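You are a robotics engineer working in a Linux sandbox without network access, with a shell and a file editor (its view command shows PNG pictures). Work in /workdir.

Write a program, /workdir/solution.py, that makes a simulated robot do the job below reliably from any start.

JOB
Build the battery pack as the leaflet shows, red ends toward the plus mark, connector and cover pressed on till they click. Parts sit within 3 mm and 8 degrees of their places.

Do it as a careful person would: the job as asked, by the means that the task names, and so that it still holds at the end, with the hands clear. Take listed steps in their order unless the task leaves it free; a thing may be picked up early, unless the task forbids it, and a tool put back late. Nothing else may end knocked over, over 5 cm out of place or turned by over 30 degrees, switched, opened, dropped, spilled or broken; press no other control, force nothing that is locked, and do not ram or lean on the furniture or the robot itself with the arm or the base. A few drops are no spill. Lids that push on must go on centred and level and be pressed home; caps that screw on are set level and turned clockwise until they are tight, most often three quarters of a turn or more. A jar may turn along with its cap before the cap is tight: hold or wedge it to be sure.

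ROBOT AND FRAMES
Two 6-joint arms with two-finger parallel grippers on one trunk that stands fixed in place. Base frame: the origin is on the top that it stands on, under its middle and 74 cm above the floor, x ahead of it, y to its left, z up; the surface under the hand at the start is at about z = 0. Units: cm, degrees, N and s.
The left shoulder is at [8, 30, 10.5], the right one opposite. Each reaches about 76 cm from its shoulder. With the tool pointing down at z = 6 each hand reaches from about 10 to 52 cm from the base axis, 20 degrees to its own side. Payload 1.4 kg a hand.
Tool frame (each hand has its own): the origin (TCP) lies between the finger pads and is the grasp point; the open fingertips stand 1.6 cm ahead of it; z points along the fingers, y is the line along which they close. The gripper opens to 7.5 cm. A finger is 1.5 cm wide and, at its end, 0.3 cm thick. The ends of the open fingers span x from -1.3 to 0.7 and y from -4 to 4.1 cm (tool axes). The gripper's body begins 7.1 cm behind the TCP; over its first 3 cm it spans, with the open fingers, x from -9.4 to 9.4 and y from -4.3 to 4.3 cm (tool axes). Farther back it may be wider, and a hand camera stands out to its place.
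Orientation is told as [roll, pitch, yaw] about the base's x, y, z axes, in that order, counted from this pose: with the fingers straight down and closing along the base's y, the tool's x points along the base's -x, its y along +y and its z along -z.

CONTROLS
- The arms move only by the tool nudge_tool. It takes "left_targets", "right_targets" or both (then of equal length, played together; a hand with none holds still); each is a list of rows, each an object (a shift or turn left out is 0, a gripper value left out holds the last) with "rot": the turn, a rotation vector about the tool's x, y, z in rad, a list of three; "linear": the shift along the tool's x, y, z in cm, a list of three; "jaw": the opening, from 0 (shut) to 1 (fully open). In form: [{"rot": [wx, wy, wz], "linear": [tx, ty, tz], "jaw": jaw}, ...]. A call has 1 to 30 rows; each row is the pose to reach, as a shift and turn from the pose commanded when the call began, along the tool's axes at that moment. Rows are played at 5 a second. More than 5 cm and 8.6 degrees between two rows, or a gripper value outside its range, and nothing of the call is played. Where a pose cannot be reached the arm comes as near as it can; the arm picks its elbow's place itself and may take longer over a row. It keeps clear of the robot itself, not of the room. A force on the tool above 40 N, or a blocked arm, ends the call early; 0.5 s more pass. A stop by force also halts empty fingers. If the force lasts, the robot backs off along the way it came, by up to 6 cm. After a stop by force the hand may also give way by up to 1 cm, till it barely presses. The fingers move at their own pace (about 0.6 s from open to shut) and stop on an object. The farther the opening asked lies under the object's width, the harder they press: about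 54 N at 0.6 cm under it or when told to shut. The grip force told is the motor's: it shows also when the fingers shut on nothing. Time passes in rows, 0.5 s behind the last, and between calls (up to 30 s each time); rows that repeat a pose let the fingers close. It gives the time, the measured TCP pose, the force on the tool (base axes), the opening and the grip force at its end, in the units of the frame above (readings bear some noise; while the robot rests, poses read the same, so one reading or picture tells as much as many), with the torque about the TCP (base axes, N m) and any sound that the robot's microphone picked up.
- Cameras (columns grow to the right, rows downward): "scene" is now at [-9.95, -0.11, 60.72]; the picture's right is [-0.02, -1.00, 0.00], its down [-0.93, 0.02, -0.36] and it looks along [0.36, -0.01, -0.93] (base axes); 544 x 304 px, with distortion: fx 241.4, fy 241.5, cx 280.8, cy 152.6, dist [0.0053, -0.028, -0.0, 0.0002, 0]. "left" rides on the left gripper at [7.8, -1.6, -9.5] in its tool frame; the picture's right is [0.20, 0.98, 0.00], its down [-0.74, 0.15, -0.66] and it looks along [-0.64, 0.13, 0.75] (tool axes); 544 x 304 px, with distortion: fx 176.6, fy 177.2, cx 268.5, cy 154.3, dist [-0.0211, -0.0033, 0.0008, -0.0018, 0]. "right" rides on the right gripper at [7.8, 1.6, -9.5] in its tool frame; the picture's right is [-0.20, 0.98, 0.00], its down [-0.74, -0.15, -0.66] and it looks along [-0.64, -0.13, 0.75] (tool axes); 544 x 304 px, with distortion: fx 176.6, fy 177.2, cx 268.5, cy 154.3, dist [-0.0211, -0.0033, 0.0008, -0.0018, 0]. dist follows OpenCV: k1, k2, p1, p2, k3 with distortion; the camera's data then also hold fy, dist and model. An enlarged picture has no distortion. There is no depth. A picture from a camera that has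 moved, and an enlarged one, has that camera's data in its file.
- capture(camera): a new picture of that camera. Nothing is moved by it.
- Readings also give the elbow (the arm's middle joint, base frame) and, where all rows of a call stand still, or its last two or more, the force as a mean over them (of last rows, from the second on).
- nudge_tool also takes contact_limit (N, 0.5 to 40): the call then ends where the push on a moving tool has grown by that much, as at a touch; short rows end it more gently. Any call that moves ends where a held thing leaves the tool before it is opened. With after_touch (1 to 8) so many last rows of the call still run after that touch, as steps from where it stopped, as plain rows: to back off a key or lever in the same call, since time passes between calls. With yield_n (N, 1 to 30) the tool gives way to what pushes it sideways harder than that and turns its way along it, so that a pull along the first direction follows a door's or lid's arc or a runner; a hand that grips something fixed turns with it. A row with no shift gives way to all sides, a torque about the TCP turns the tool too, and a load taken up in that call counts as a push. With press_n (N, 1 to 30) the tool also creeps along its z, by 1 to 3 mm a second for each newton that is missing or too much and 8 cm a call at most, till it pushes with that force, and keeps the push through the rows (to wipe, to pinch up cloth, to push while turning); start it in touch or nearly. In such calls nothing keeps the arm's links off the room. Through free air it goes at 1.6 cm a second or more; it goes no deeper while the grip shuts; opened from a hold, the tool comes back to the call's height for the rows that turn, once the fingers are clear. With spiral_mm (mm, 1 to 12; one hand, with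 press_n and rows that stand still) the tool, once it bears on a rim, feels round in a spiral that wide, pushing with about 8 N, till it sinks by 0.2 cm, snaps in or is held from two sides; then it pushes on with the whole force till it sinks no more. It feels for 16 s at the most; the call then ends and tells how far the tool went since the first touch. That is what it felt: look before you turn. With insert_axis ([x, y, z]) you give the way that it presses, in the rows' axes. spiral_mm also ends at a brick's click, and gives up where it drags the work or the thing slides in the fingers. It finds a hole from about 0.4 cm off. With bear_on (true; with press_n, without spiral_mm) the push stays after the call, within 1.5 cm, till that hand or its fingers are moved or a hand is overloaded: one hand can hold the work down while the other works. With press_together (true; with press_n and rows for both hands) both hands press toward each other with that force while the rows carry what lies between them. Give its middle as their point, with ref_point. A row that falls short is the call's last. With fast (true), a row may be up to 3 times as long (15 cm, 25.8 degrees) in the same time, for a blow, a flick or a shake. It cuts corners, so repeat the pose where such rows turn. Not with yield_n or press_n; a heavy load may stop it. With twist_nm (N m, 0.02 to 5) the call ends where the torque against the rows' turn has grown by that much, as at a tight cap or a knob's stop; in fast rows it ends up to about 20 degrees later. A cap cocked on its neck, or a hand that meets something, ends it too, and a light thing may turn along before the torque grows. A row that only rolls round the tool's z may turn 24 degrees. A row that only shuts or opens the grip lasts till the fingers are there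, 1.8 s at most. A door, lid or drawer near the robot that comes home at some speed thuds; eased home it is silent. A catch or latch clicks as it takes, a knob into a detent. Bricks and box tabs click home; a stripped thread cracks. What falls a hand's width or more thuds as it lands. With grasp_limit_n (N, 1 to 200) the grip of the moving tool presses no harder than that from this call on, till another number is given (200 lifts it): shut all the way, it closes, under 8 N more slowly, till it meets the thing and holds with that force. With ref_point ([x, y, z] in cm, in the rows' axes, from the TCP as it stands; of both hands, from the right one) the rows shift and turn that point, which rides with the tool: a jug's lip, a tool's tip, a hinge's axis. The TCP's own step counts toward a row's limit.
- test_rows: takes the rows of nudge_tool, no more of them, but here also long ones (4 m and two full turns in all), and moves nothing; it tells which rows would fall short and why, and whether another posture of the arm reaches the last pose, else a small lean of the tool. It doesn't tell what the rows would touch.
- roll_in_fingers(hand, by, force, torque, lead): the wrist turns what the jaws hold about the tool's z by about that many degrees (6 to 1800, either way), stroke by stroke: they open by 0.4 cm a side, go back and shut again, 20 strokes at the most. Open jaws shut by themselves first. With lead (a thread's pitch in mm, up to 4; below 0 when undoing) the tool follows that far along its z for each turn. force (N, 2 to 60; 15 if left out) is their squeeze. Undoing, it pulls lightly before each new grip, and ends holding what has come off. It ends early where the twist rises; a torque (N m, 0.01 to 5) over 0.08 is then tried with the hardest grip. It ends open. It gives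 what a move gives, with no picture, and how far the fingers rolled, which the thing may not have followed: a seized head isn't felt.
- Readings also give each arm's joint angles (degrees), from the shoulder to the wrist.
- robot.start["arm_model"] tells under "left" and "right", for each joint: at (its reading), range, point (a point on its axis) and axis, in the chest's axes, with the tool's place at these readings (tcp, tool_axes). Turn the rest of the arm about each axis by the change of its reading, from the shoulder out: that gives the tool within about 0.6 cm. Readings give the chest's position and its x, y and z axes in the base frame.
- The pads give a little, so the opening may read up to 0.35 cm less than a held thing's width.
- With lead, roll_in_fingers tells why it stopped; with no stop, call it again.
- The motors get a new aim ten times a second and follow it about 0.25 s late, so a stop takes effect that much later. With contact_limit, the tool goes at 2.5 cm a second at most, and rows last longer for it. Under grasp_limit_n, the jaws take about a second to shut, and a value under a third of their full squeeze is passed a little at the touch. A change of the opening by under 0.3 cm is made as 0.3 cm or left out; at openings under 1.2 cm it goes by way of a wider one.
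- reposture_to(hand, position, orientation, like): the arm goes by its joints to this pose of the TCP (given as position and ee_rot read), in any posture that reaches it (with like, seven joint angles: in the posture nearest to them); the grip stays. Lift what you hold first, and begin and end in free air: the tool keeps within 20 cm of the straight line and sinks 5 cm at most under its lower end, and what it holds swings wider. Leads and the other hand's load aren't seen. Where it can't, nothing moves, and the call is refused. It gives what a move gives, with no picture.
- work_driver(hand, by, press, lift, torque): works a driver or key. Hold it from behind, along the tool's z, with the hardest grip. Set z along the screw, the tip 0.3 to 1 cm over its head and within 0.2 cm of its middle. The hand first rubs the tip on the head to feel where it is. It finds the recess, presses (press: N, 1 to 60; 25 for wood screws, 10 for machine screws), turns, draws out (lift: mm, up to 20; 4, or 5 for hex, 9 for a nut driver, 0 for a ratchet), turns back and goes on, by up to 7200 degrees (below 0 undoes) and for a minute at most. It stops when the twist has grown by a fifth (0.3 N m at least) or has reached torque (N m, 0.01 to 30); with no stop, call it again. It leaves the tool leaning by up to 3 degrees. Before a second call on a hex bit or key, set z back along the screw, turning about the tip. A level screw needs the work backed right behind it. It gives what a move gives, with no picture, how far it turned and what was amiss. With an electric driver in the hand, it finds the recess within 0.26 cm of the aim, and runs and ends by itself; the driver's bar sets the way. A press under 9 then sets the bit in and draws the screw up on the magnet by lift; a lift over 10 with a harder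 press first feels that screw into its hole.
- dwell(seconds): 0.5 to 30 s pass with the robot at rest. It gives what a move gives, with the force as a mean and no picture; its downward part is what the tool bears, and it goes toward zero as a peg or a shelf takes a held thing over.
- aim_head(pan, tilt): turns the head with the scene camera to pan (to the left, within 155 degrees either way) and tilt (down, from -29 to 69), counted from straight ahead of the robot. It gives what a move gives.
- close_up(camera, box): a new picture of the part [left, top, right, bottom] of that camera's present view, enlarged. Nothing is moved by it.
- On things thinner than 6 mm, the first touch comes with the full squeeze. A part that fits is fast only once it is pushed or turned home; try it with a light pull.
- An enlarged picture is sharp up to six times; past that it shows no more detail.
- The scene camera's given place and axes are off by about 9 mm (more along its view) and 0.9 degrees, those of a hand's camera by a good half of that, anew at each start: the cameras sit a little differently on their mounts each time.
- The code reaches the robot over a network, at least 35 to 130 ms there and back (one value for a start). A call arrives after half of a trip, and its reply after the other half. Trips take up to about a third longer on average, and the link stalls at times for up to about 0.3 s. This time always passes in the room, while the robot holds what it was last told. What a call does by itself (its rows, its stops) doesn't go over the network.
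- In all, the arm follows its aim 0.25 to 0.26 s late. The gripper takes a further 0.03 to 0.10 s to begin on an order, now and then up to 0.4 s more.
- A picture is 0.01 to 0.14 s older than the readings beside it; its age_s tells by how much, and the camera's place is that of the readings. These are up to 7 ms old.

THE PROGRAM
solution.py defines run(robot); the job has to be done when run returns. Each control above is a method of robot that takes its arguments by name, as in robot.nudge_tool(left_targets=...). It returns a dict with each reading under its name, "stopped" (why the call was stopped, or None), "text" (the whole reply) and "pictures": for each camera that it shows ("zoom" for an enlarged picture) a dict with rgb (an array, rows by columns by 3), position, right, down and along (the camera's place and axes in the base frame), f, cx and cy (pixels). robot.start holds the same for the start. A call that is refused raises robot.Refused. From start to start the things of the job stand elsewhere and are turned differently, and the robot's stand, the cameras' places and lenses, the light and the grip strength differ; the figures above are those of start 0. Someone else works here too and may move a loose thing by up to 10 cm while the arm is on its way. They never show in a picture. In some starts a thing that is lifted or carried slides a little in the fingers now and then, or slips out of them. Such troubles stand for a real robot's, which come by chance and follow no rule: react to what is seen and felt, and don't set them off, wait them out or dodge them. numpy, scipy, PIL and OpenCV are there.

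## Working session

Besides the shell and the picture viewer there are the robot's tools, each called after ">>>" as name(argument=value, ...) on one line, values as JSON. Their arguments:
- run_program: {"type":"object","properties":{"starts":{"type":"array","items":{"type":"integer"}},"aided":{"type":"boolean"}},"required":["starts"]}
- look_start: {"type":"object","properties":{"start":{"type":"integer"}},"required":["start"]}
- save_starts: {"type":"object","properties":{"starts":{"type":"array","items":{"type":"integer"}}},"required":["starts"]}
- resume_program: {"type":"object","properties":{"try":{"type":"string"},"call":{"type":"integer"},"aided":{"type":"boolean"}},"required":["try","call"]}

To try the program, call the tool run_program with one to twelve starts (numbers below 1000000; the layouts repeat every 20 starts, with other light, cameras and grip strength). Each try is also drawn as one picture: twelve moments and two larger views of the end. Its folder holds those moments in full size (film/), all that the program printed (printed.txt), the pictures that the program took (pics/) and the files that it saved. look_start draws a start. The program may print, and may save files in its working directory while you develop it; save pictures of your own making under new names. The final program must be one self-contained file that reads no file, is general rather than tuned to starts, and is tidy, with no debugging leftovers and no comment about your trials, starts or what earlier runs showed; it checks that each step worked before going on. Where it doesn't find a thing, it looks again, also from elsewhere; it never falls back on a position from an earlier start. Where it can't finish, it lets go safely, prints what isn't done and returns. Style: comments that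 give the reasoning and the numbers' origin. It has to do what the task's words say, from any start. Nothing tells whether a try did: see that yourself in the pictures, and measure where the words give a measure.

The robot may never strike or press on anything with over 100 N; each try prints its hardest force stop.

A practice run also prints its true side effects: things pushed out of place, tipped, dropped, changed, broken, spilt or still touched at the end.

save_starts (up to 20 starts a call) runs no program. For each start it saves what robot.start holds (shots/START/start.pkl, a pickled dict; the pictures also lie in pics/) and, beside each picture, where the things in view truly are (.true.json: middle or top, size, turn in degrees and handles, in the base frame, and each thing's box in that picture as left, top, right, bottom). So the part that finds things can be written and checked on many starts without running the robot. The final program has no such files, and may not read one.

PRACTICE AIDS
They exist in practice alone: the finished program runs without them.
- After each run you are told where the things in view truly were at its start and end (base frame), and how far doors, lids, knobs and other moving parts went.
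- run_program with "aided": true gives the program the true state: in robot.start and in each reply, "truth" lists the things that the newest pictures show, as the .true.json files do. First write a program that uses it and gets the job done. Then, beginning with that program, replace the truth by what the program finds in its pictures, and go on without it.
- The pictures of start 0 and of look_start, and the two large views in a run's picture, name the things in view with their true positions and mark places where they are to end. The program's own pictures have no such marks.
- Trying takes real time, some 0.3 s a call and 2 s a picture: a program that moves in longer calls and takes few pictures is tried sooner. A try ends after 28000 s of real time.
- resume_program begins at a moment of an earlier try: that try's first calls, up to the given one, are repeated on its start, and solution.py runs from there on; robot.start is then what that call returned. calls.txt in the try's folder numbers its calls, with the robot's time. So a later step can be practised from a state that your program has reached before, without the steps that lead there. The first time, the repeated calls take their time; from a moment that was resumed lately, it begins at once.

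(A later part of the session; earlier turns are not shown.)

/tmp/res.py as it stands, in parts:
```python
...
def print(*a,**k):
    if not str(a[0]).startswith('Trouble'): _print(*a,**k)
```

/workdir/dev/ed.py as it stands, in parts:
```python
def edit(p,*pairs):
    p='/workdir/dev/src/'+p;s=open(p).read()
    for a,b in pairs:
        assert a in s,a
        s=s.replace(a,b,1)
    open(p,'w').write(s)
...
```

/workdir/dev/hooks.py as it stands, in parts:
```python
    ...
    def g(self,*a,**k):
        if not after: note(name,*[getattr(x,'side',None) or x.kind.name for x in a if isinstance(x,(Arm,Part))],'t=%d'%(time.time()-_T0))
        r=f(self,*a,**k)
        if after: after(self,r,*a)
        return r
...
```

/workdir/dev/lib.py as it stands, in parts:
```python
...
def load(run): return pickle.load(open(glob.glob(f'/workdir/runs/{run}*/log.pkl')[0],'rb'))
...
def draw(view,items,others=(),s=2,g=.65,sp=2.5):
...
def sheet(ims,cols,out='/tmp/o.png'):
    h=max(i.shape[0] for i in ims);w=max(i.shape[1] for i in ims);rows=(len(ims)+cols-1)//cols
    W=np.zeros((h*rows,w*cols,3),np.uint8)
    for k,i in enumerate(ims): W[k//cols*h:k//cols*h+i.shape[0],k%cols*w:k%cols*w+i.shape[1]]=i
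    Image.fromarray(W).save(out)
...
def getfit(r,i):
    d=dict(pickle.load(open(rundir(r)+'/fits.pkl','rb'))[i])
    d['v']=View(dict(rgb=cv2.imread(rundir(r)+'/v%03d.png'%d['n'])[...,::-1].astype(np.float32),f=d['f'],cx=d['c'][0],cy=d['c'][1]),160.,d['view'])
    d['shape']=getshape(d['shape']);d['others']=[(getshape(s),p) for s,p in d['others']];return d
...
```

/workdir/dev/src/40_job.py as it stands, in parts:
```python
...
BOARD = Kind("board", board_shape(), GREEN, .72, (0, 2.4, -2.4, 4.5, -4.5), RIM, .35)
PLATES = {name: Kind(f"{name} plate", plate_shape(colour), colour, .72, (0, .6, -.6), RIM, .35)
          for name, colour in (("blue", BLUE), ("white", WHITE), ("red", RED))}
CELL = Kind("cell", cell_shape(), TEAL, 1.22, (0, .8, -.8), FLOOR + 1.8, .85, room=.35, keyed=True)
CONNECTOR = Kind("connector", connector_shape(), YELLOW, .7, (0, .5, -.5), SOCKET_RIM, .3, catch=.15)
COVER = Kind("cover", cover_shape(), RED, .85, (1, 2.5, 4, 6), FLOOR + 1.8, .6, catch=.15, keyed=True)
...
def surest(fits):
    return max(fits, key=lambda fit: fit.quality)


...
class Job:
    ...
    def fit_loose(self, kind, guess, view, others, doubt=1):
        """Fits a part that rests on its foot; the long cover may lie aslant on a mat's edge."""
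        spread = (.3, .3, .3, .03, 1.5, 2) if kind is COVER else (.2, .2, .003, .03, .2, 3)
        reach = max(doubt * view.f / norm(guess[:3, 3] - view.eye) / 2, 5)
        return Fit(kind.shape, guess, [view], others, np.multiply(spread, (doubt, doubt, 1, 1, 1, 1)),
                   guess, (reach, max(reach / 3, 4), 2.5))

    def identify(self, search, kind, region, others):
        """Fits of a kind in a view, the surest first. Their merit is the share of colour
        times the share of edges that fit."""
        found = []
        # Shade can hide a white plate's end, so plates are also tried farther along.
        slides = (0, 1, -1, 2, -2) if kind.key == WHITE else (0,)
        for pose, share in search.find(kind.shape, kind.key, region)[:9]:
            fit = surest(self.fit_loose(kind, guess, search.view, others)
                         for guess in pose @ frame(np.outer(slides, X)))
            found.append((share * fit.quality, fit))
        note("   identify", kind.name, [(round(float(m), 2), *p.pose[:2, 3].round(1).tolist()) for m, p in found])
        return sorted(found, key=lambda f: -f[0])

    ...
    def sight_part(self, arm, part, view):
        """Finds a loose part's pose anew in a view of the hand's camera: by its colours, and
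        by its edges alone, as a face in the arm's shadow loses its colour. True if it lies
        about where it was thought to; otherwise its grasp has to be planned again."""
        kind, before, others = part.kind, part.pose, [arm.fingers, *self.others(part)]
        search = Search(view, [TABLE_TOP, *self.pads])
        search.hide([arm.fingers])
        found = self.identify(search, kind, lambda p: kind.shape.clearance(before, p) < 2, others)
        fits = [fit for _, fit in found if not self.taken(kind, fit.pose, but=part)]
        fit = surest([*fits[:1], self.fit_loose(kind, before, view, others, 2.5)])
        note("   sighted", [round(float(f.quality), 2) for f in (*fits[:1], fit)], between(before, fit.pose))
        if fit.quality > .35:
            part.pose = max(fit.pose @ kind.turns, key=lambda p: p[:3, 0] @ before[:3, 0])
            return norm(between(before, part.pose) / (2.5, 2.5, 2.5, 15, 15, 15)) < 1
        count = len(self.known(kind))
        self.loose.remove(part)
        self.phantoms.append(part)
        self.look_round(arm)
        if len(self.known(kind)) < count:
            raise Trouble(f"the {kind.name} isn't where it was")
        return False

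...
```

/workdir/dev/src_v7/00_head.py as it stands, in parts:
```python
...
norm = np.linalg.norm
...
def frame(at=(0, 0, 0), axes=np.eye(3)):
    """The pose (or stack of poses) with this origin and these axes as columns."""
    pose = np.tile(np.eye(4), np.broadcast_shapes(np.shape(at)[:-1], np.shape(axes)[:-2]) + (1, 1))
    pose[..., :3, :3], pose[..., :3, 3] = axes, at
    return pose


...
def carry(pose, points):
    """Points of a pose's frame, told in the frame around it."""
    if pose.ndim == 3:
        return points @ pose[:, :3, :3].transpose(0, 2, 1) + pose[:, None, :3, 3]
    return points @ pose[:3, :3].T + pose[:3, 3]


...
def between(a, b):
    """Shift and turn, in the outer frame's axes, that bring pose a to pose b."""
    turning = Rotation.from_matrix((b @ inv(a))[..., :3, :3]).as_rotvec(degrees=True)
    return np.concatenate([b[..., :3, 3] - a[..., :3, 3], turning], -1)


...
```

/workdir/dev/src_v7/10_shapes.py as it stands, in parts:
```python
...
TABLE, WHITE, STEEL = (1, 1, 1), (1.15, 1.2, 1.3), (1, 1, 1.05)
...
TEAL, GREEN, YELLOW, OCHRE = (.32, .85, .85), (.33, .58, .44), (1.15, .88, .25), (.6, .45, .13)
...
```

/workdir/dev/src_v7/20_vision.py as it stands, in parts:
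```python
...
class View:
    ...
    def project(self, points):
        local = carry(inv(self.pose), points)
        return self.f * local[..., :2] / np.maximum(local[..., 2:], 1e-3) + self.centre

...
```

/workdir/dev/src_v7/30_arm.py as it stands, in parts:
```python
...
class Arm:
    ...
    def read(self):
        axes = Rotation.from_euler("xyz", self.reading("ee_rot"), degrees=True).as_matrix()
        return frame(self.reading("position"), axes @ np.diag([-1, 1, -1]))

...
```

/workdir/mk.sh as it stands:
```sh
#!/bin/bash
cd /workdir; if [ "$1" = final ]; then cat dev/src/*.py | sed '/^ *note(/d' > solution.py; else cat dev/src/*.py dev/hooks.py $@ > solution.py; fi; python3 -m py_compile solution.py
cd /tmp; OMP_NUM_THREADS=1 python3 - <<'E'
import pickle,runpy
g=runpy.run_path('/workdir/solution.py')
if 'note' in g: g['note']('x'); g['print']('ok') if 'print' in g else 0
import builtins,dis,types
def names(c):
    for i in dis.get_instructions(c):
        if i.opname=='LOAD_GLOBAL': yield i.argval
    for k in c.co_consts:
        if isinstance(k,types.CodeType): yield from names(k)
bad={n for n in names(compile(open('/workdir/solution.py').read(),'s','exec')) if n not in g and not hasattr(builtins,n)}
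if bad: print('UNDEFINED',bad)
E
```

View /tmp/o.png

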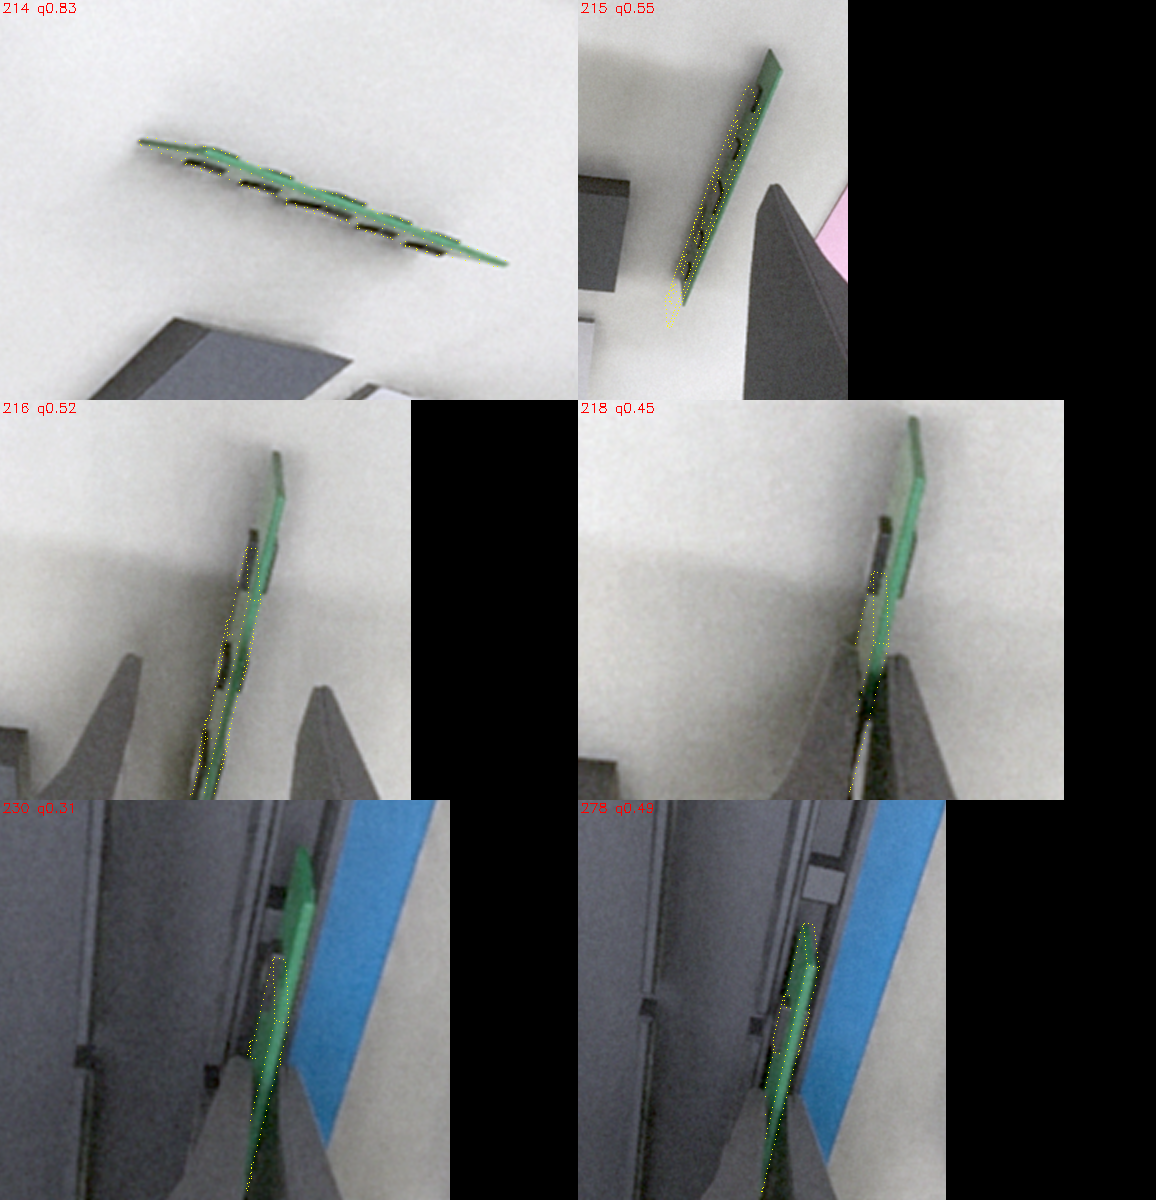

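```bash
cd /workdir && cat > /tmp/t1.py <<'E'
exec(open('dev/lib.py').read())
note=lambda *a:None
out=[];n=0
J=Job.__new__(Job)
K={k.name:k for k in (BOARD,CELL,CONNECTOR,COVER,*PLATES.values())}
for d in sorted(glob.glob('runs/05[2369]_*')+glob.glob('runs/060_*')):
    r=d.split('/')[1]
    try:F=pickle.load(open(d+'/fits.pkl','rb'))
    except Exception: continue
    for i,f in enumerate(F):
        if f['by']=='fit_loose' and f['shape'] in('board','white plate') and abs(f['spread'][0]-.5)<1e-6:
            same=[g for g in F[max(0,i-50):i] if g['n']==f['n'] and g['shape']==f['shape']]
            old=max([f]+same[:5],key=lambda g:g['q'])
            try:g=getfit(r,i)
            except Exception as e: continue
            k=K[f['shape']]
            fits=[J.fit_loose(k,gu,g['v'],g['others'],2.5) for gu in g['guess']@frame(np.outer((1,-1,2,-2),X))]
            b=surest(fits);n+=1
            if b.quality>old['q'] and norm(between(b.pose,old['pose'])[:3])>.3:
                print(r,i,f['shape'],'old q%.2f new q%.2f'%(old['q'],b.quality),between(old['pose'],b.pose).round(2),flush=True)
                out.append((r,i,old['pose'],b.pose))
print(n);pickle.dump(out,open('/tmp/diff.pkl','wb'))
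E
OMP_NUM_THREADS=1 timeout 570 python3 /tmp/t1.py
```

```text
053_start4059 89 board old q0.55 new q0.62 [-0.58  0.36  0.   -0.03 -0.05 -0.01]
060_start6079 98 board old q0.55 new q0.66 [-0.3   0.2   0.   -0.23 -0.36 -0.23]
060_start6180 215 board old q0.55 new q0.61 [-1.41  0.03  0.    0.   -0.01  0.07]
191
```

```bash
cd /workdir && cat > /tmp/t2.py <<'E'
exec(open('dev/lib.py').read())
ims=[]
for r,i,a,b in pickle.load(open('/tmp/diff.pkl','rb')):
    d=getfit(r,i);v=d['v']
    for p in (a,b):
        u=v.project(carry(a,d['shape'].box));lo=np.clip(u.min(0)-50,0,v.size-40);hi=np.clip(u.max(0)+50,lo+40,v.size)
        s=min(float(min(np.array((330,520))/(hi-lo))),4)
        ims.append(draw(v,[(d['shape'],p)],d['others'],s=s,sp=3/s)[int(lo[1]*s):int(hi[1]*s),int(lo[0]*s):int(hi[0]*s)].copy())
sheet(ims,6)
E
python3 /tmp/t2.py
```

```text
(no output)
```

View /tmp/o.png

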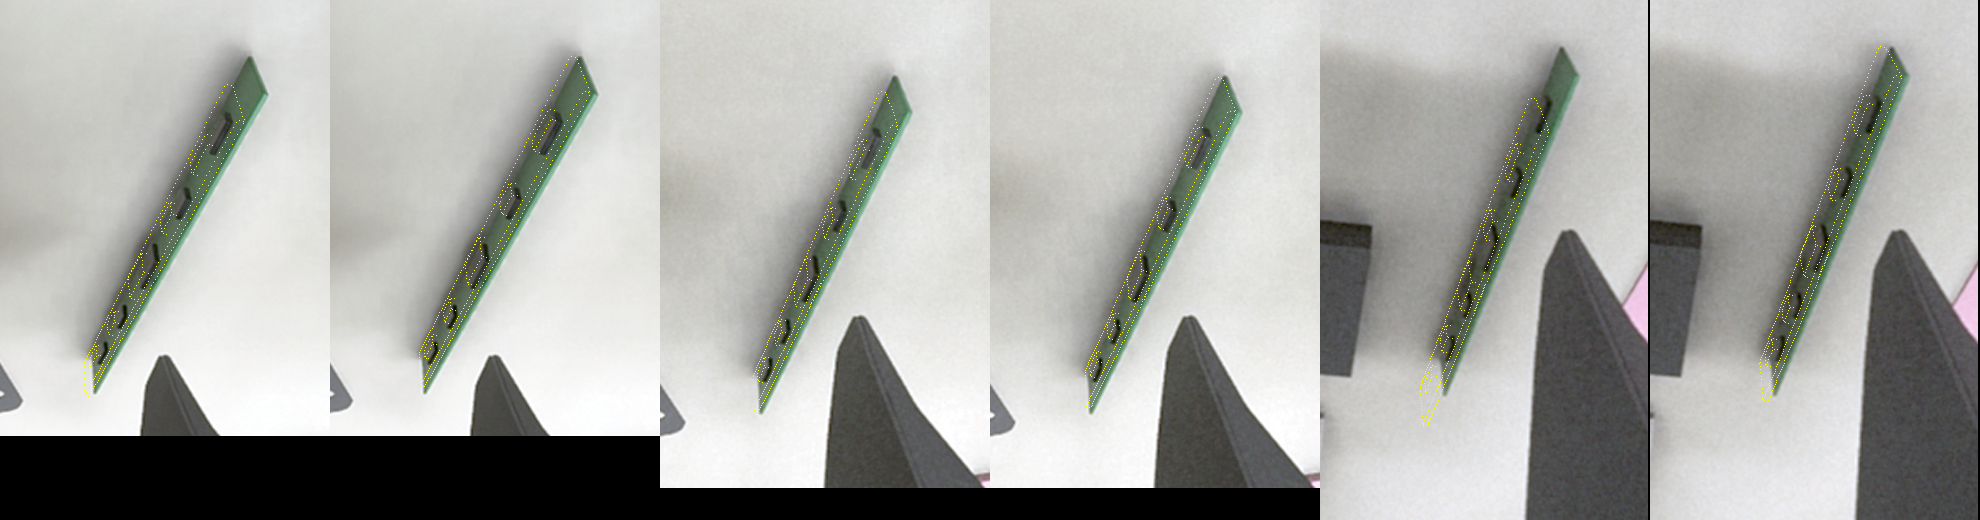

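```bash
cd /workdir && cp -r dev/src dev/src_v8 && python3 - <<'E'
exec(open('/workdir/dev/ed.py').read())
edit('40_job.py',
('''    def identify(self, search, kind, region, others):
''','''    def fit_along(self, kind, pose, view, others, doubt=1):
        """Shade can hide a white plate's end, and the board's chips can be taken for each
        other; so these are tried farther along their length, too."""
        slides = (0, 1, -1, 2, -2) if kind.key in (WHITE, GREEN) else (0,)
        return surest(self.fit_loose(kind, guess, view, others, doubt)
                      for guess in pose @ frame(np.outer(slides, X)))

    def identify(self, search, kind, region, others):
'''),
('''        # Shade can hide a white plate's end, so plates are also tried farther along.
        slides = (0, 1, -1, 2, -2) if kind.key == WHITE else (0,)
''',''),
('''            fit = surest(self.fit_loose(kind, guess, search.view, others)
                         for guess in pose @ frame(np.outer(slides, X)))
''','''            fit = self.fit_along(kind, pose, search.view, others)
'''),
('''self.fit_loose(kind, before, view, others, 2.5)])''','''self.fit_along(kind, before, view, others, 2.5)])'''))
E
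awk -F'[][]' '$2>=410 && $2<=445' runs/060_start6160/notes.txt | grep -v "fit[0-9]* fitted" | cut -c1-200
```

```text
[416]    gap 4.03 -> 3.97 0.1
[417] plan left cell [ 0.   20.    0.91] grasp [-0.3   0.    1.29] [ 0.  0. -1.] seat [0.73 7.1  2.1 ]
[417] pick left cell t=697
[420]    identify cell [(0.28, 0.5, 19.4)]
[420]    sighted [0.35, 0.35] [ 0.55 -0.59 -0.   -0.    0.    2.9 ]
[425]    identify cell [(0.33, 0.8, 19.1), (0.02, -1.6, 19.2)]
[425] TROUBLE the cell isn't where it was
[439]    identify cover [(0.89, 10.1, 11.1), (0.18, 8.9, 15.0), (0.07, 17.3, 8.3)]
[439]    identify cell [(0.55, 0.8, 19.3), (0.42, -12.5, 22.3)]
[439]    identify connector [(0.83, 7.8, -4.8)]
[439] survey base [-29.18   0.62   0.01] 3 2 [('cover', 10.1, 11.1), ('cell', 0.8, 19.3), ('cell', -12.5, 22.3), ('connector', 7.8, -4.8)]
[439] plan left cell [ 0.81 19.29  0.91] grasp [-0.73  0.    1.3 ] [ 0.28 -0.   -0.96] seat [0.73 7.1  2.1 ]
[439] pick left cell t=726
[441]    identify cell [(0.56, 0.7, 19.3), (0.02, -1.2, 19.5)]
[441]    sighted [0.69, 0.69] [-0.1  -0.02 -0.   -0.14  0.14  1.52]
[445]    last cell q0.50 n128 [-0.13  0.01 -0.   -0.47  0.46  0.06]
```

```bash
cd /workdir && ./mk.sh
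```

```text
(no output)
```

>>> run_program(starts=[7000,7001,7002,7003,7004,7005,7006,7007,7008,7009,7010,7019], aided=true)

```text
start 7000: the program ran to its end; ended at 981 s after 622 calls; force stops 0; side effects: none; picture: runs/061_start7000/film.png
truly, at the start (base frame, cm): battery cell middle [15.9, 22.5, 1.5], turned 90.0 degrees; battery cell middle [15.9, 17.9, 1.5], turned 90.0 degrees; battery cell middle [15.9, 13.3, 1.5], turned 90.0 degrees; battery cell middle [15.9, 8.7, 1.5], turned 90.0 degrees; battery cell middle [15.9, 4.1, 1.5], turned 90.0 degrees; battery cell middle [15.4, -2.8, 1.4], turned 92.0 degrees; blue contact plate middle [15.9, -16.9, 1.4], turned -90.0 degrees; white contact plate middle [15.9, -6.5, 1.4], turned -90.0 degrees; white contact plate middle [15.9, -22.1, 1.4], turned -90.0 degrees; red contact plate middle [15.9, -11.7, 1.4], turned -90.0 degrees; protection board middle [0.6, -16.3, 0.9], turned 78.0 degrees; battery connector middle [36.0, -4.7, 0.8], turned -18.0 degrees; battery cover middle [38.2, 11.1, 0.6], turned -87.0 degrees; lid hinge middle [28.9, 36.0, 1.4], turned 0.0 degrees; lid hinge middle [28.9, 41.0, 1.4], turned 0.0 degrees; flat battery middle [37.4, 46.0, 1.3], turned -90.0 degrees
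truly, at the end (base frame, cm): battery cell middle [15.9, 22.5, 1.5], turned 90.0 degrees; battery cell middle [15.9, 17.9, 1.5], turned 90.0 degrees; battery cell middle [15.9, 13.3, 1.5], turned 90.0 degrees; battery cell middle [15.9, 8.7, 1.5], turned 90.0 degrees; battery cell middle [15.9, 4.1, 1.5], turned 90.0 degrees; battery cell middle [15.4, -2.8, 1.4], turned 92.0 degrees; blue contact plate middle [15.9, -16.9, 1.4], turned -90.0 degrees; white contact plate middle [15.9, -6.5, 1.4], turned -90.0 degrees; white contact plate middle [15.9, -22.1, 1.4], turned -90.0 degrees; red contact plate middle [15.9, -11.7, 1.4], turned -90.0 degrees; protection board middle [33.7, 0.2, 0.3], turned 91.0 degrees; battery connector middle [39.2, -5.2, 0.8], turned 7.0 degrees; battery cover middle [40.6, 11.7, 0.6], turned -84.0 degrees; memory stick middle [14.6, 50.0, 1.0], turned -90.0 degrees; processor middle [21.4, 51.8, 1.0], turned 0.0 degrees; radio card middle [21.4, 45.0, 1.0], turned -90.0 degrees
Trouble: the arm was stopped on its way.
Trouble: the fingers didn't close on the board.
Trouble: the fingers didn't close on the board.
Trouble: the fingers didn't close on the board.
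Trouble: the fingers didn't close on the board.
Trouble: the fingers didn't close on the board.
Trouble: the fingers didn't close on the board.
Trouble: the fingers didn't close on the board.
Trouble: the fingers didn't close on the board.
Trouble: the fingers didn't close on the board.
Trouble: the fingers didn't close on the board.
Trouble: the fingers didn't close on the board.
Trouble: the fingers didn't close on the board.
Trouble: the fingers didn't close on the board.
Trouble: the fingers didn't close on the board.
Trouble: the fingers didn't close on the board.
Trouble: the fingers didn't close on the board.
Trouble: the fingers didn't close on the board.
Trouble: the fingers didn't close on the board.
Trouble: the fingers didn't close on the board.
Not done: board, blue plate, white plate, white plate, red plate, cell, cell, cell, cell, cell, cell, connector, cover

start 7001: the program ran to its end; ended at 707 s after 490 calls; force stops 0; side effects: none; picture: runs/061_start7001/film.png
truly, at the start (base frame, cm): battery cell middle [25.9, 22.5, 1.5], turned 90.0 degrees; battery cell middle [25.9, 17.9, 1.5], turned 90.0 degrees; battery cell middle [25.9, 13.3, 1.5], turned 90.0 degrees; battery cell middle [25.9, 8.7, 1.5], turned 90.0 degrees; battery cell middle [25.9, 4.1, 1.5], turned 90.0 degrees; battery cell middle [25.9, -0.5, 1.5], turned 90.0 degrees; blue contact plate middle [25.9, -16.9, 1.4], turned -90.0 degrees; white contact plate middle [25.9, -6.5, 1.4], turned -90.0 degrees; white contact plate middle [25.9, -22.1, 1.4], turned -90.0 degrees; red contact plate middle [25.9, -11.7, 1.4], turned -90.0 degrees; protection board middle [43.1, -19.0, 0.9], turned -109.0 degrees; battery connector middle [43.5, 13.5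, 0.8], turned -179.0 degrees; battery cover middle [50.0, 9.8, 0.6], turned -92.0 degrees; lid hinge middle [38.9, 36.0, 1.4], turned 0.0 degrees; coin cell middle [31.4, 33.0, 1.0], turned -90.0 degrees; lid hinge middle [38.9, 41.0, 1.4], turned 0.0 degrees
truly, at the end (base frame, cm): battery connector middle [38.3, -12.3, 2.0], turned 90.0 degrees; battery cover middle [38.3, 0.0, 2.8], turned -90.0 degrees; memory stick middle [24.6, 50.0, 1.0], turned -90.0 degrees; processor middle [31.4, 51.8, 1.0], turned 0.0 degrees; memory stick middle [24.6, 39.8, 1.0], turned -90.0 degrees; radio card middle [31.4, 45.0, 1.0], turned -90.0 degrees; port board middle [31.4, 38.5, 1.3], turned -90.0 degrees; speaker middle [38.9, 52.5, 1.4], turned -90.0 degrees; speaker middle [38.9, 47.3, 1.4], turned -90.0 degrees; coin cell middle [31.4, 33.0, 1.0], turned -90.0 degrees; lid hinge middle [38.9, 41.0, 1.4], turned 0.0 degrees; lid hinge middle [38.9, 36.0, 1.4], turned 0.0 degrees; flat battery middle [47.4, 46.0, 1.3], turned -90.0 degrees
The pack is built.

start 7002: the program ran to its end; ended at 870 s after 590 calls; force stops 0; side effects: none; picture: runs/061_start7002/film.png
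truly, at the start (base frame, cm): battery cell middle [25.9, 27.5, 1.5], turned 90.0 degrees; battery cell middle [25.9, 22.9, 1.5], turned 90.0 degrees; battery cell middle [25.9, 18.3, 1.5], turned 90.0 degrees; battery cell middle [25.9, 13.7, 1.5], turned 90.0 degrees; battery cell middle [25.9, 9.1, 1.5], turned 90.0 degrees; battery cell middle [26.2, 2.2, 1.4], turned 90.0 degrees; blue contact plate middle [25.9, -11.9, 1.4], turned -90.0 degrees; white contact plate middle [25.9, -1.5, 1.4], turned -90.0 degrees; white contact plate middle [25.9, -17.1, 1.4], turned -90.0 degrees; red contact plate middle [25.9, -6.7, 1.4], turned -90.0 degrees; protection board middle [37.7, -15.1, 0.9], turned 0.0 degrees; battery connector middle [51.6, -5.5, 0.8], turned -139.0 degrees; battery cover middle [48.5, 14.1, 0.6], turned -82.0 degrees; lid hinge middle [38.9, 41.0, 1.4], turned 0.0 degrees; coin cell middle [31.4, 38.0, 1.0], turned -90.0 degrees; port board middle [31.4, 43.5, 1.3], turned -90.0 degrees
truly, at the end (base frame, cm): battery connector middle [38.3, -7.3, 2.0], turned 91.0 degrees; battery cover middle [38.3, 5.0, 2.8], turned -90.0 degrees; memory stick middle [24.6, 55.0, 1.0], turned -90.0 degrees; memory stick middle [24.6, 44.8, 1.0], turned -90.0 degrees; radio card middle [31.4, 50.0, 1.0], turned -90.0 degrees; processor middle [31.4, 56.8, 1.0], turned 0.0 degrees; port board middle [31.4, 43.5, 1.3], turned -90.0 degrees; coin cell middle [31.4, 38.0, 1.0], turned -90.0 degrees; speaker middle [38.9, 52.3, 1.4], turned -90.0 degrees; lid hinge middle [38.9, 46.0, 1.4], turned 0.0 degrees; speaker middle [38.9, 57.5, 1.4], turned -90.0 degrees; lid hinge middle [38.9, 41.0, 1.4], turned 0.0 degrees; flat battery middle [47.4, 51.0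, 1.3], turned -90.0 degrees
Trouble: the connector doesn't sit in its seat.
The pack is built.

start 7003: the program ran to its end; ended at 768 s after 537 calls; force stops 0; side effects: none; picture: runs/061_start7003/film.png
truly, at the start (base frame, cm): battery cell middle [25.9, 22.5, 1.5], turned 90.0 degrees; battery cell middle [25.9, 17.9, 1.5], turned 90.0 degrees; battery cell middle [25.9, 13.3, 1.5], turned 90.0 degrees; battery cell middle [25.9, 8.7, 1.5], turned 90.0 degrees; battery cell middle [25.9, 4.1, 1.5], turned 90.0 degrees; battery cell middle [25.9, -0.5, 1.5], turned 90.0 degrees; blue contact plate middle [25.9, -16.9, 1.4], turned -90.0 degrees; white contact plate middle [25.9, -22.1, 1.4], turned -90.0 degrees; red contact plate middle [25.9, -11.7, 1.4], turned -90.0 degrees; protection board middle [36.6, -27.7, 0.9], turned -44.0 degrees; battery connector middle [35.3, -18.3, 0.8], turned 131.0 degrees; battery cover middle [47.6, 3.3, 0.6], turned -91.0 degrees; lid hinge middle [38.9, 36.0, 1.4], turned 0.0 degrees; coin cell middle [31.4, 33.0, 1.0], turned -90.0 degrees; lid hinge middle [38.9, 41.0, 1.4], turned 0.0 degrees; port board middle [31.4, 38.5, 1.3], turned -90.0 degrees
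truly, at the end (base frame, cm): battery connector middle [38.3, -12.3, 2.0], turned 89.0 degrees; battery cover middle [38.3, 0.0, 2.8], turned -90.0 degrees; memory stick middle [24.6, 50.0, 1.0], turned -90.0 degrees; memory stick middle [24.6, 39.8, 1.0], turned -90.0 degrees; processor middle [31.4, 51.8, 1.0], turned 0.0 degrees; radio card middle [31.4, 45.0, 1.0], turned -90.0 degrees; port board middle [31.4, 38.5, 1.3], turned -90.0 degrees; speaker middle [38.9, 52.5, 1.4], turned -90.0 degrees; speaker middle [38.9, 47.3, 1.4], turned -90.0 degrees; coin cell middle [31.4, 33.0, 1.0], turned -90.0 degrees; lid hinge middle [38.9, 41.0, 1.4], turned 0.0 degrees; lid hinge middle [38.9, 36.0, 1.4], turned 0.0 degrees; flat battery middle [47.4, 46.0, 1.3], turned -90.0 degrees
The pack is built.

start 7004: the program ran to its end; ended at 733 s after 493 calls; force stops 0; side effects: none; picture: runs/061_start7004/film.png
truly, at the start (base frame, cm): battery cell middle [25.9, 22.5, 1.5], turned 90.0 degrees; battery cell middle [25.9, 17.9, 1.5], turned 90.0 degrees; battery cell middle [25.9, 13.3, 1.5], turned 90.0 degrees; battery cell middle [25.9, 8.7, 1.5], turned 90.0 degrees; battery cell middle [25.9, 4.1, 1.5], turned 90.0 degrees; battery cell middle [26.0, -2.7, 1.4], turned 91.0 degrees; blue contact plate middle [25.9, -16.9, 1.4], turned -90.0 degrees; white contact plate middle [25.9, -22.1, 1.4], turned -90.0 degrees; red contact plate middle [25.9, -11.7, 1.4], turned -90.0 degrees; protection board middle [30.1, -30.4, 0.9], turned -137.0 degrees; battery connector middle [43.8, -20.3, 0.8], turned 152.0 degrees; battery cover middle [47.7, 15.3, 0.6], turned -85.0 degrees; lid hinge middle [38.9, 36.0, 1.4], turned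 0.0 degrees; coin cell middle [31.4, 33.0, 1.0], turned -90.0 degrees; lid hinge middle [38.9, 41.0, 1.4], turned 0.0 degrees; port board middle [31.4, 38.5, 1.3], turned -90.0 degrees
truly, at the end (base frame, cm): battery connector middle [38.3, -12.3, 2.0], turned 90.0 degrees; battery cover middle [38.3, 0.0, 2.8], turned -90.0 degrees; memory stick middle [24.6, 50.0, 1.0], turned -90.0 degrees; memory stick middle [24.6, 39.8, 1.0], turned -90.0 degrees; processor middle [31.4, 51.8, 1.0], turned 0.0 degrees; radio card middle [31.4, 45.0, 1.0], turned -90.0 degrees; port board middle [31.4, 38.5, 1.3], turned -90.0 degrees; speaker middle [38.9, 52.5, 1.4], turned -90.0 degrees; speaker middle [38.9, 47.3, 1.4], turned -90.0 degrees; coin cell middle [31.4, 33.0, 1.0], turned -90.0 degrees; lid hinge middle [38.9, 41.0, 1.4], turned 0.0 degrees; lid hinge middle [38.9, 36.0, 1.4], turned 0.0 degrees; flat battery middle [47.4, 46.0, 1.3], turned -90.0 degrees
The pack is built.

start 7005: the program ran to its end; ended at 657 s after 461 calls; force stops 0; side effects: none; picture: runs/061_start7005/film.png
truly, at the start (base frame, cm): battery cell middle [25.9, 27.5, 1.5], turned 90.0 degrees; battery cell middle [25.9, 22.9, 1.5], turned 90.0 degrees; battery cell middle [25.9, 18.3, 1.5], turned 90.0 degrees; battery cell middle [25.9, 13.7, 1.5], turned 90.0 degrees; battery cell middle [25.9, 9.1, 1.5], turned 90.0 degrees; battery cell middle [25.5, 4.5, 1.5], turned 90.0 degrees; blue contact plate middle [25.9, -11.9, 1.4], turned -90.0 degrees; white contact plate middle [25.9, -1.5, 1.4], turned -90.0 degrees; white contact plate middle [25.9, -17.1, 1.4], turned -90.0 degrees; red contact plate middle [25.9, -6.7, 1.4], turned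 -90.0 degrees; protection board middle [42.7, -18.4, 0.9], turned 102.0 degrees; battery connector middle [35.9, -18.4, 0.8], turned -87.0 degrees; battery cover middle [47.6, 18.2, 0.6], turned -85.0 degrees; lid hinge middle [38.9, 41.0, 1.4], turned 0.0 degrees; coin cell middle [31.4, 38.0, 1.0], turned -90.0 degrees; port board middle [31.4, 43.5, 1.3], turned -90.0 degrees
truly, at the end (base frame, cm): battery cell middle [36.7, 5.0, 2.1], turned 0.0 degrees; battery cell middle [36.7, 12.0, 2.1], turned -180.0 degrees; battery connector middle [38.3, -7.3, 2.0], turned -90.0 degrees; battery cover middle [38.3, 5.0, 2.8], turned -90.0 degrees; memory stick middle [24.6, 55.0, 1.0], turned -90.0 degrees; memory stick middle [24.6, 44.8, 1.0], turned -90.0 degrees; radio card middle [31.4, 50.0, 1.0], turned -90.0 degrees; processor middle [31.4, 56.8, 1.0], turned 0.0 degrees; port board middle [31.4, 43.5, 1.3], turned -90.0 degrees; coin cell middle [31.4, 38.0, 1.0], turned -90.0 degrees; speaker middle [38.9, 52.3, 1.4], turned -90.0 degrees; lid hinge middle [38.9, 46.0, 1.4], turned 0.0 degrees; speaker middle [38.9, 57.5, 1.4], turned -90.0 degrees; lid hinge middle [38.9, 41.0, 1.4], turned 0.0 degrees; flat battery middle [47.4, 51.0, 1.3], turned -90.0 degrees
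The pack is built.

start 7006: the program ran to its end; ended at 731 s after 497 calls; force stops 0; side effects: none; picture: runs/061_start7006/film.png
truly, at the start (base frame, cm): battery cell middle [25.9, 27.5, 1.5], turned 90.0 degrees; battery cell middle [25.9, 22.9, 1.5], turned 90.0 degrees; battery cell middle [25.9, 18.3, 1.5], turned 90.0 degrees; battery cell middle [25.9, 13.7, 1.5], turned 90.0 degrees; battery cell middle [25.9, 9.1, 1.5], turned 90.0 degrees; battery cell middle [25.9, 4.5, 1.5], turned 90.0 degrees; blue contact plate middle [25.9, -11.9, 1.4], turned -90.0 degrees; white contact plate middle [25.9, -1.5, 1.4], turned -90.0 degrees; white contact plate middle [25.9, -17.1, 1.4], turned -90.0 degrees; red contact plate middle [25.9, -6.7, 1.4], turned -90.0 degrees; protection board middle [42.8, -21.6, 0.9], turned -32.0 degrees; battery connector middle [32.9, -23.0, 0.8], turned -138.0 degrees; battery cover middle [47.7, 19.5, 0.6], turned -81.0 degrees; lid hinge middle [38.9, 41.0, 1.4], turned 0.0 degrees; coin cell middle [31.4, 38.0, 1.0], turned -90.0 degrees; port board middle [31.4, 43.5, 1.3], turned -90.0 degrees
truly, at the end (base frame, cm): battery connector middle [38.3, -7.3, 2.0], turned 90.0 degrees; battery cover middle [38.3, 5.0, 2.8], turned -90.0 degrees; memory stick middle [24.6, 55.0, 1.0], turned -90.0 degrees; memory stick middle [24.6, 44.8, 1.0], turned -90.0 degrees; radio card middle [31.4, 50.0, 1.0], turned -90.0 degrees; processor middle [31.4, 56.8, 1.0], turned 0.0 degrees; port board middle [31.4, 43.5, 1.3], turned -90.0 degrees; coin cell middle [31.4, 38.0, 1.0], turned -90.0 degrees; speaker middle [38.9, 52.3, 1.4], turned -90.0 degrees; speaker middle [38.9, 57.5, 1.4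], turned -90.0 degrees; lid hinge middle [38.9, 46.0, 1.4], turned 0.0 degrees; lid hinge middle [38.9, 41.0, 1.4], turned 0.0 degrees; flat battery middle [47.4, 51.0, 1.3], turned -90.0 degrees
The pack is built.

start 7007: the program ran to its end; ended at 650 s after 473 calls; force stops 0; side effects: none; picture: runs/061_start7007/film.png
truly, at the start (base frame, cm): battery cell middle [25.9, 12.5, 1.5], turned 90.0 degrees; battery cell middle [25.9, 7.9, 1.5], turned 90.0 degrees; battery cell middle [25.9, 3.3, 1.5], turned 90.0 degrees; battery cell middle [25.9, -1.3, 1.5], turned 90.0 degrees; battery cell middle [25.9, -5.9, 1.5], turned 90.0 degrees; battery cell middle [25.9, -10.5, 1.5], turned 90.0 degrees; blue contact plate middle [25.9, -26.9, 1.4], turned -90.0 degrees; white contact plate middle [25.9, -16.5, 1.4], turned -90.0 degrees; white contact plate middle [25.9, -32.1, 1.4], turned -90.0 degrees; red contact plate middle [25.9, -21.7, 1.4], turned -90.0 degrees; protection board middle [40.0, -38.7, 0.9], turned 41.0 degrees; battery connector middle [17.6, -11.9, 0.8], turned -51.0 degrees; battery cover middle [46.9, 5.7, 0.6], turned -80.0 degrees; lid hinge middle [38.9, 31.0, 1.4], turned 0.0 degrees; lid hinge middle [38.9, 26.0, 1.4], turned 0.0 degrees; speaker middle [38.9, 37.3, 1.4], turned -90.0 degrees
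truly, at the end (base frame, cm): battery connector middle [38.3, -22.3, 2.0], turned -91.0 degrees; battery cover middle [38.3, -10.0, 2.8], turned -90.0 degrees; memory stick middle [24.6, 40.0, 1.0], turned -90.0 degrees; processor middle [31.4, 41.8, 1.0], turned 0.0 degrees; radio card middle [31.4, 35.0, 1.0], turned -90.0 degrees; memory stick middle [24.6, 29.8, 1.0], turned -90.0 degrees; speaker middle [38.9, 42.5, 1.4], turned -90.0 degrees; speaker middle [38.9, 37.3, 1.4], turned -90.0 degrees; port board middle [31.4, 28.5, 1.3], turned -90.0 degrees; lid hinge middle [38.9, 31.0, 1.4], turned 0.0 degrees; coin cell middle [31.4, 23.0, 1.0], turned -90.0 degrees; lid hinge middle [38.9, 26.0, 1.4], turned 0.0 degrees; flat battery middle [47.4, 36.0, 1.3], turned -90.0 degrees
The pack is built.

start 7008: the program ran to its end; ended at 721 s after 502 calls; force stops 0; side effects: none; picture: runs/061_start7008/film.png
truly, at the start (base frame, cm): battery cell middle [25.9, 12.5, 1.5], turned 90.0 degrees; battery cell middle [25.9, 7.9, 1.5], turned 90.0 degrees; battery cell middle [25.9, 3.3, 1.5], turned 90.0 degrees; battery cell middle [25.9, -1.3, 1.5], turned 90.0 degrees; battery cell middle [25.9, -5.9, 1.5], turned 90.0 degrees; battery cell middle [25.9, -10.5, 1.5], turned 90.0 degrees; blue contact plate middle [25.9, -26.9, 1.4], turned -90.0 degrees; white contact plate middle [25.9, -16.5, 1.4], turned -90.0 degrees; white contact plate middle [25.9, -32.1, 1.4], turned -90.0 degrees; red contact plate middle [25.9, -21.7, 1.4], turned -90.0 degrees; protection board middle [31.6, -39.7, 0.9], turned 166.0 degrees; battery connector middle [51.6, -22.3, 0.8], turned -7.0 degrees; battery cover middle [48.0, -5.2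, 0.6], turned 82.0 degrees; lid hinge middle [38.9, 31.0, 1.4], turned 0.0 degrees; lid hinge middle [38.9, 26.0, 1.4], turned 0.0 degrees; speaker middle [38.9, 37.3, 1.4], turned -90.0 degrees
truly, at the end (base frame, cm): battery connector middle [38.3, -22.3, 2.0], turned 90.0 degrees; battery cover middle [38.3, -10.0, 2.8], turned -90.0 degrees; memory stick middle [24.6, 40.0, 1.0], turned -90.0 degrees; processor middle [31.4, 41.8, 1.0], turned 0.0 degrees; radio card middle [31.4, 35.0, 1.0], turned -90.0 degrees; memory stick middle [24.6, 29.8, 1.0], turned -90.0 degrees; speaker middle [38.9, 42.5, 1.4], turned -90.0 degrees; speaker middle [38.9, 37.3, 1.4], turned -90.0 degrees; port board middle [31.4, 28.5, 1.3], turned -90.0 degrees; lid hinge middle [38.9, 31.0, 1.4], turned 0.0 degrees; coin cell middle [31.4, 23.0, 1.0], turned -90.0 degrees; lid hinge middle [38.9, 26.0, 1.4], turned 0.0 degrees; flat battery middle [47.4, 36.0, 1.3], turned -90.0 degrees
The pack is built.

start 7009: the program ran to its end; ended at 750 s after 509 calls; force stops 0; side effects: none; picture: runs/061_start7009/film.png
truly, at the start (base frame, cm): battery cell middle [25.9, 22.5, 1.5], turned 90.0 degrees; battery cell middle [25.9, 17.9, 1.5], turned 90.0 degrees; battery cell middle [25.9, 13.3, 1.5], turned 90.0 degrees; battery cell middle [25.9, 8.7, 1.5], turned 90.0 degrees; battery cell middle [25.9, 4.1, 1.5], turned 90.0 degrees; battery cell middle [26.1, -2.3, 1.4], turned 95.0 degrees; blue contact plate middle [25.9, -16.9, 1.4], turned -90.0 degrees; white contact plate middle [25.9, -6.5, 1.4], turned -90.0 degrees; white contact plate middle [25.9, -22.1, 1.4], turned -90.0 degrees; red contact plate middle [25.9, -11.7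, 1.4], turned -90.0 degrees; protection board middle [31.4, -34.9, 0.9], turned -164.0 degrees; battery connector middle [22.3, -29.6, 0.8], turned 121.0 degrees; battery cover middle [48.5, 12.8, 0.6], turned -85.0 degrees; lid hinge middle [38.9, 36.0, 1.4], turned 0.0 degrees; coin cell middle [31.4, 33.0, 1.0], turned -90.0 degrees; lid hinge middle [38.9, 41.0, 1.4], turned 0.0 degrees
truly, at the end (base frame, cm): battery cell middle [36.7, 0.1, 2.1], turned 0.0 degrees; battery connector middle [38.3, -12.3, 2.0], turned 90.0 degrees; battery cover middle [38.3, 0.0, 2.8], turned -90.0 degrees; memory stick middle [24.6, 50.0, 1.0], turned -90.0 degrees; memory stick middle [24.6, 39.8, 1.0], turned -90.0 degrees; processor middle [31.4, 51.8, 1.0], turned 0.0 degrees; radio card middle [31.4, 45.0, 1.0], turned -90.0 degrees; port board middle [31.4, 38.5, 1.3], turned -90.0 degrees; speaker middle [38.9, 52.5, 1.4], turned -90.0 degrees; speaker middle [38.9, 47.3, 1.4], turned -90.0 degrees; coin cell middle [31.4, 33.0, 1.0], turned -90.0 degrees; lid hinge middle [38.9, 41.0, 1.4], turned 0.0 degrees; lid hinge middle [38.9, 36.0, 1.4], turned 0.0 degrees; flat battery middle [47.4, 46.0, 1.3], turned -90.0 degrees
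The pack is built.

start 7010: the program ran to its end; ended at 711 s after 483 calls; force stops 0; side effects: none; picture: runs/061_start7010/film.png
truly, at the start (base frame, cm): battery cell middle [20.9, 17.5, 1.5], turned 90.0 degrees; battery cell middle [20.9, 12.9, 1.5], turned 90.0 degrees; battery cell middle [21.3, 8.3, 1.5], turned 90.0 degrees; battery cell middle [20.9, 3.7, 1.5], turned 90.0 degrees; battery cell middle [20.9, -0.9, 1.5], turned 90.0 degrees; battery cell middle [20.9, -5.5, 1.5], turned 90.0 degrees; blue contact plate middle [20.9, -21.9, 1.4], turned -90.0 degrees; white contact plate middle [20.9, -11.5, 1.4], turned -90.0 degrees; white contact plate middle [20.9, -27.1, 1.4], turned -90.0 degrees; red contact plate middle [20.9, -16.7, 1.4], turned -90.0 degrees; protection board middle [34.1, -25.4, 0.9], turned 1.0 degrees; battery connector middle [26.9, -33.5, 0.8], turned -146.0 degrees; battery cover middle [42.2, 6.8, 0.6], turned -86.0 degrees; lid hinge middle [33.9, 31.0, 1.4], turned 0.0 degrees; lid hinge middle [33.9, 36.0, 1.4], turned 0.0 degrees; flat battery middle [42.4, 41.0, 1.3], turned -90.0 degrees
truly, at the end (base frame, cm): battery connector middle [33.3, -17.3, 2.0], turned 90.0 degrees; battery cover middle [33.3, -5.0, 2.8], turned -90.0 degrees; memory stick middle [19.6, 45.0, 1.0], turned -90.0 degrees; processor middle [26.4, 46.8, 1.0], turned 0.0 degrees; radio card middle [26.4, 40.0, 1.0], turned -90.0 degrees; memory stick middle [19.6, 34.8, 1.0], turned -90.0 degrees; speaker middle [33.9, 47.5, 1.4], turned -90.0 degrees; speaker middle [33.9, 42.3, 1.4], turned -90.0 degrees; port board middle [26.4, 33.5, 1.3], turned -90.0 degrees; lid hinge middle [33.9, 36.0, 1.4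], turned 0.0 degrees; coin cell middle [26.4, 28.0, 1.0], turned -90.0 degrees; lid hinge middle [33.9, 31.0, 1.4], turned 0.0 degrees; flat battery middle [42.4, 41.0, 1.3], turned -90.0 degrees
The pack is built.

start 7019: the program ran to its end; ended at 713 s after 473 calls; force stops 0; side effects: none; picture: runs/061_start7019/film.png
truly, at the start (base frame, cm): battery cell middle [20.9, 17.5, 1.5], turned 90.0 degrees; battery cell middle [20.9, 12.9, 1.5], turned 90.0 degrees; battery cell middle [20.9, 8.3, 1.5], turned 90.0 degrees; battery cell middle [20.9, 3.7, 1.5], turned 90.0 degrees; battery cell middle [20.9, -0.9, 1.5], turned 90.0 degrees; battery cell middle [20.9, -5.5, 1.5], turned 90.0 degrees; blue contact plate middle [20.9, -21.9, 1.4], turned -90.0 degrees; white contact plate middle [20.9, -11.5, 1.4], turned -90.0 degrees; white contact plate middle [20.9, -27.1, 1.4], turned -90.0 degrees; red contact plate middle [20.9, -16.7, 1.4], turned -90.0 degrees; protection board middle [1.8, -13.0, 0.9], turned -32.0 degrees; battery connector middle [38.5, -33.7, 0.8], turned 22.0 degrees; battery cover middle [43.4, 17.9, 0.7], turned -94.0 degrees; lid hinge middle [33.9, 31.0, 1.4], turned 0.0 degrees; lid hinge middle [33.9, 36.0, 1.4], turned 0.0 degrees; flat battery middle [42.4, 41.0, 1.3], turned -90.0 degrees
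truly, at the end (base frame, cm): battery connector middle [33.3, -17.3, 2.0], turned 90.0 degrees; battery cover middle [33.3, -5.0, 2.8], turned -90.0 degrees; memory stick middle [19.6, 45.0, 1.0], turned -90.0 degrees; processor middle [26.4, 46.8, 1.0], turned 0.0 degrees; radio card middle [26.4, 40.0, 1.0], turned -90.0 degrees; memory stick middle [19.6, 34.8, 1.0], turned -90.0 degrees; speaker middle [33.9, 47.5, 1.4], turned -90.0 degrees; speaker middle [33.9, 42.3, 1.4], turned -90.0 degrees; port board middle [26.4, 33.5, 1.3], turned -90.0 degrees; lid hinge middle [33.9, 36.0, 1.4], turned 0.0 degrees; coin cell middle [26.4, 28.0, 1.0], turned -90.0 degrees; lid hinge middle [33.9, 31.0, 1.4], turned 0.0 degrees; flat battery middle [42.4, 41.0, 1.3], turned -90.0 degrees
The pack is built.
```

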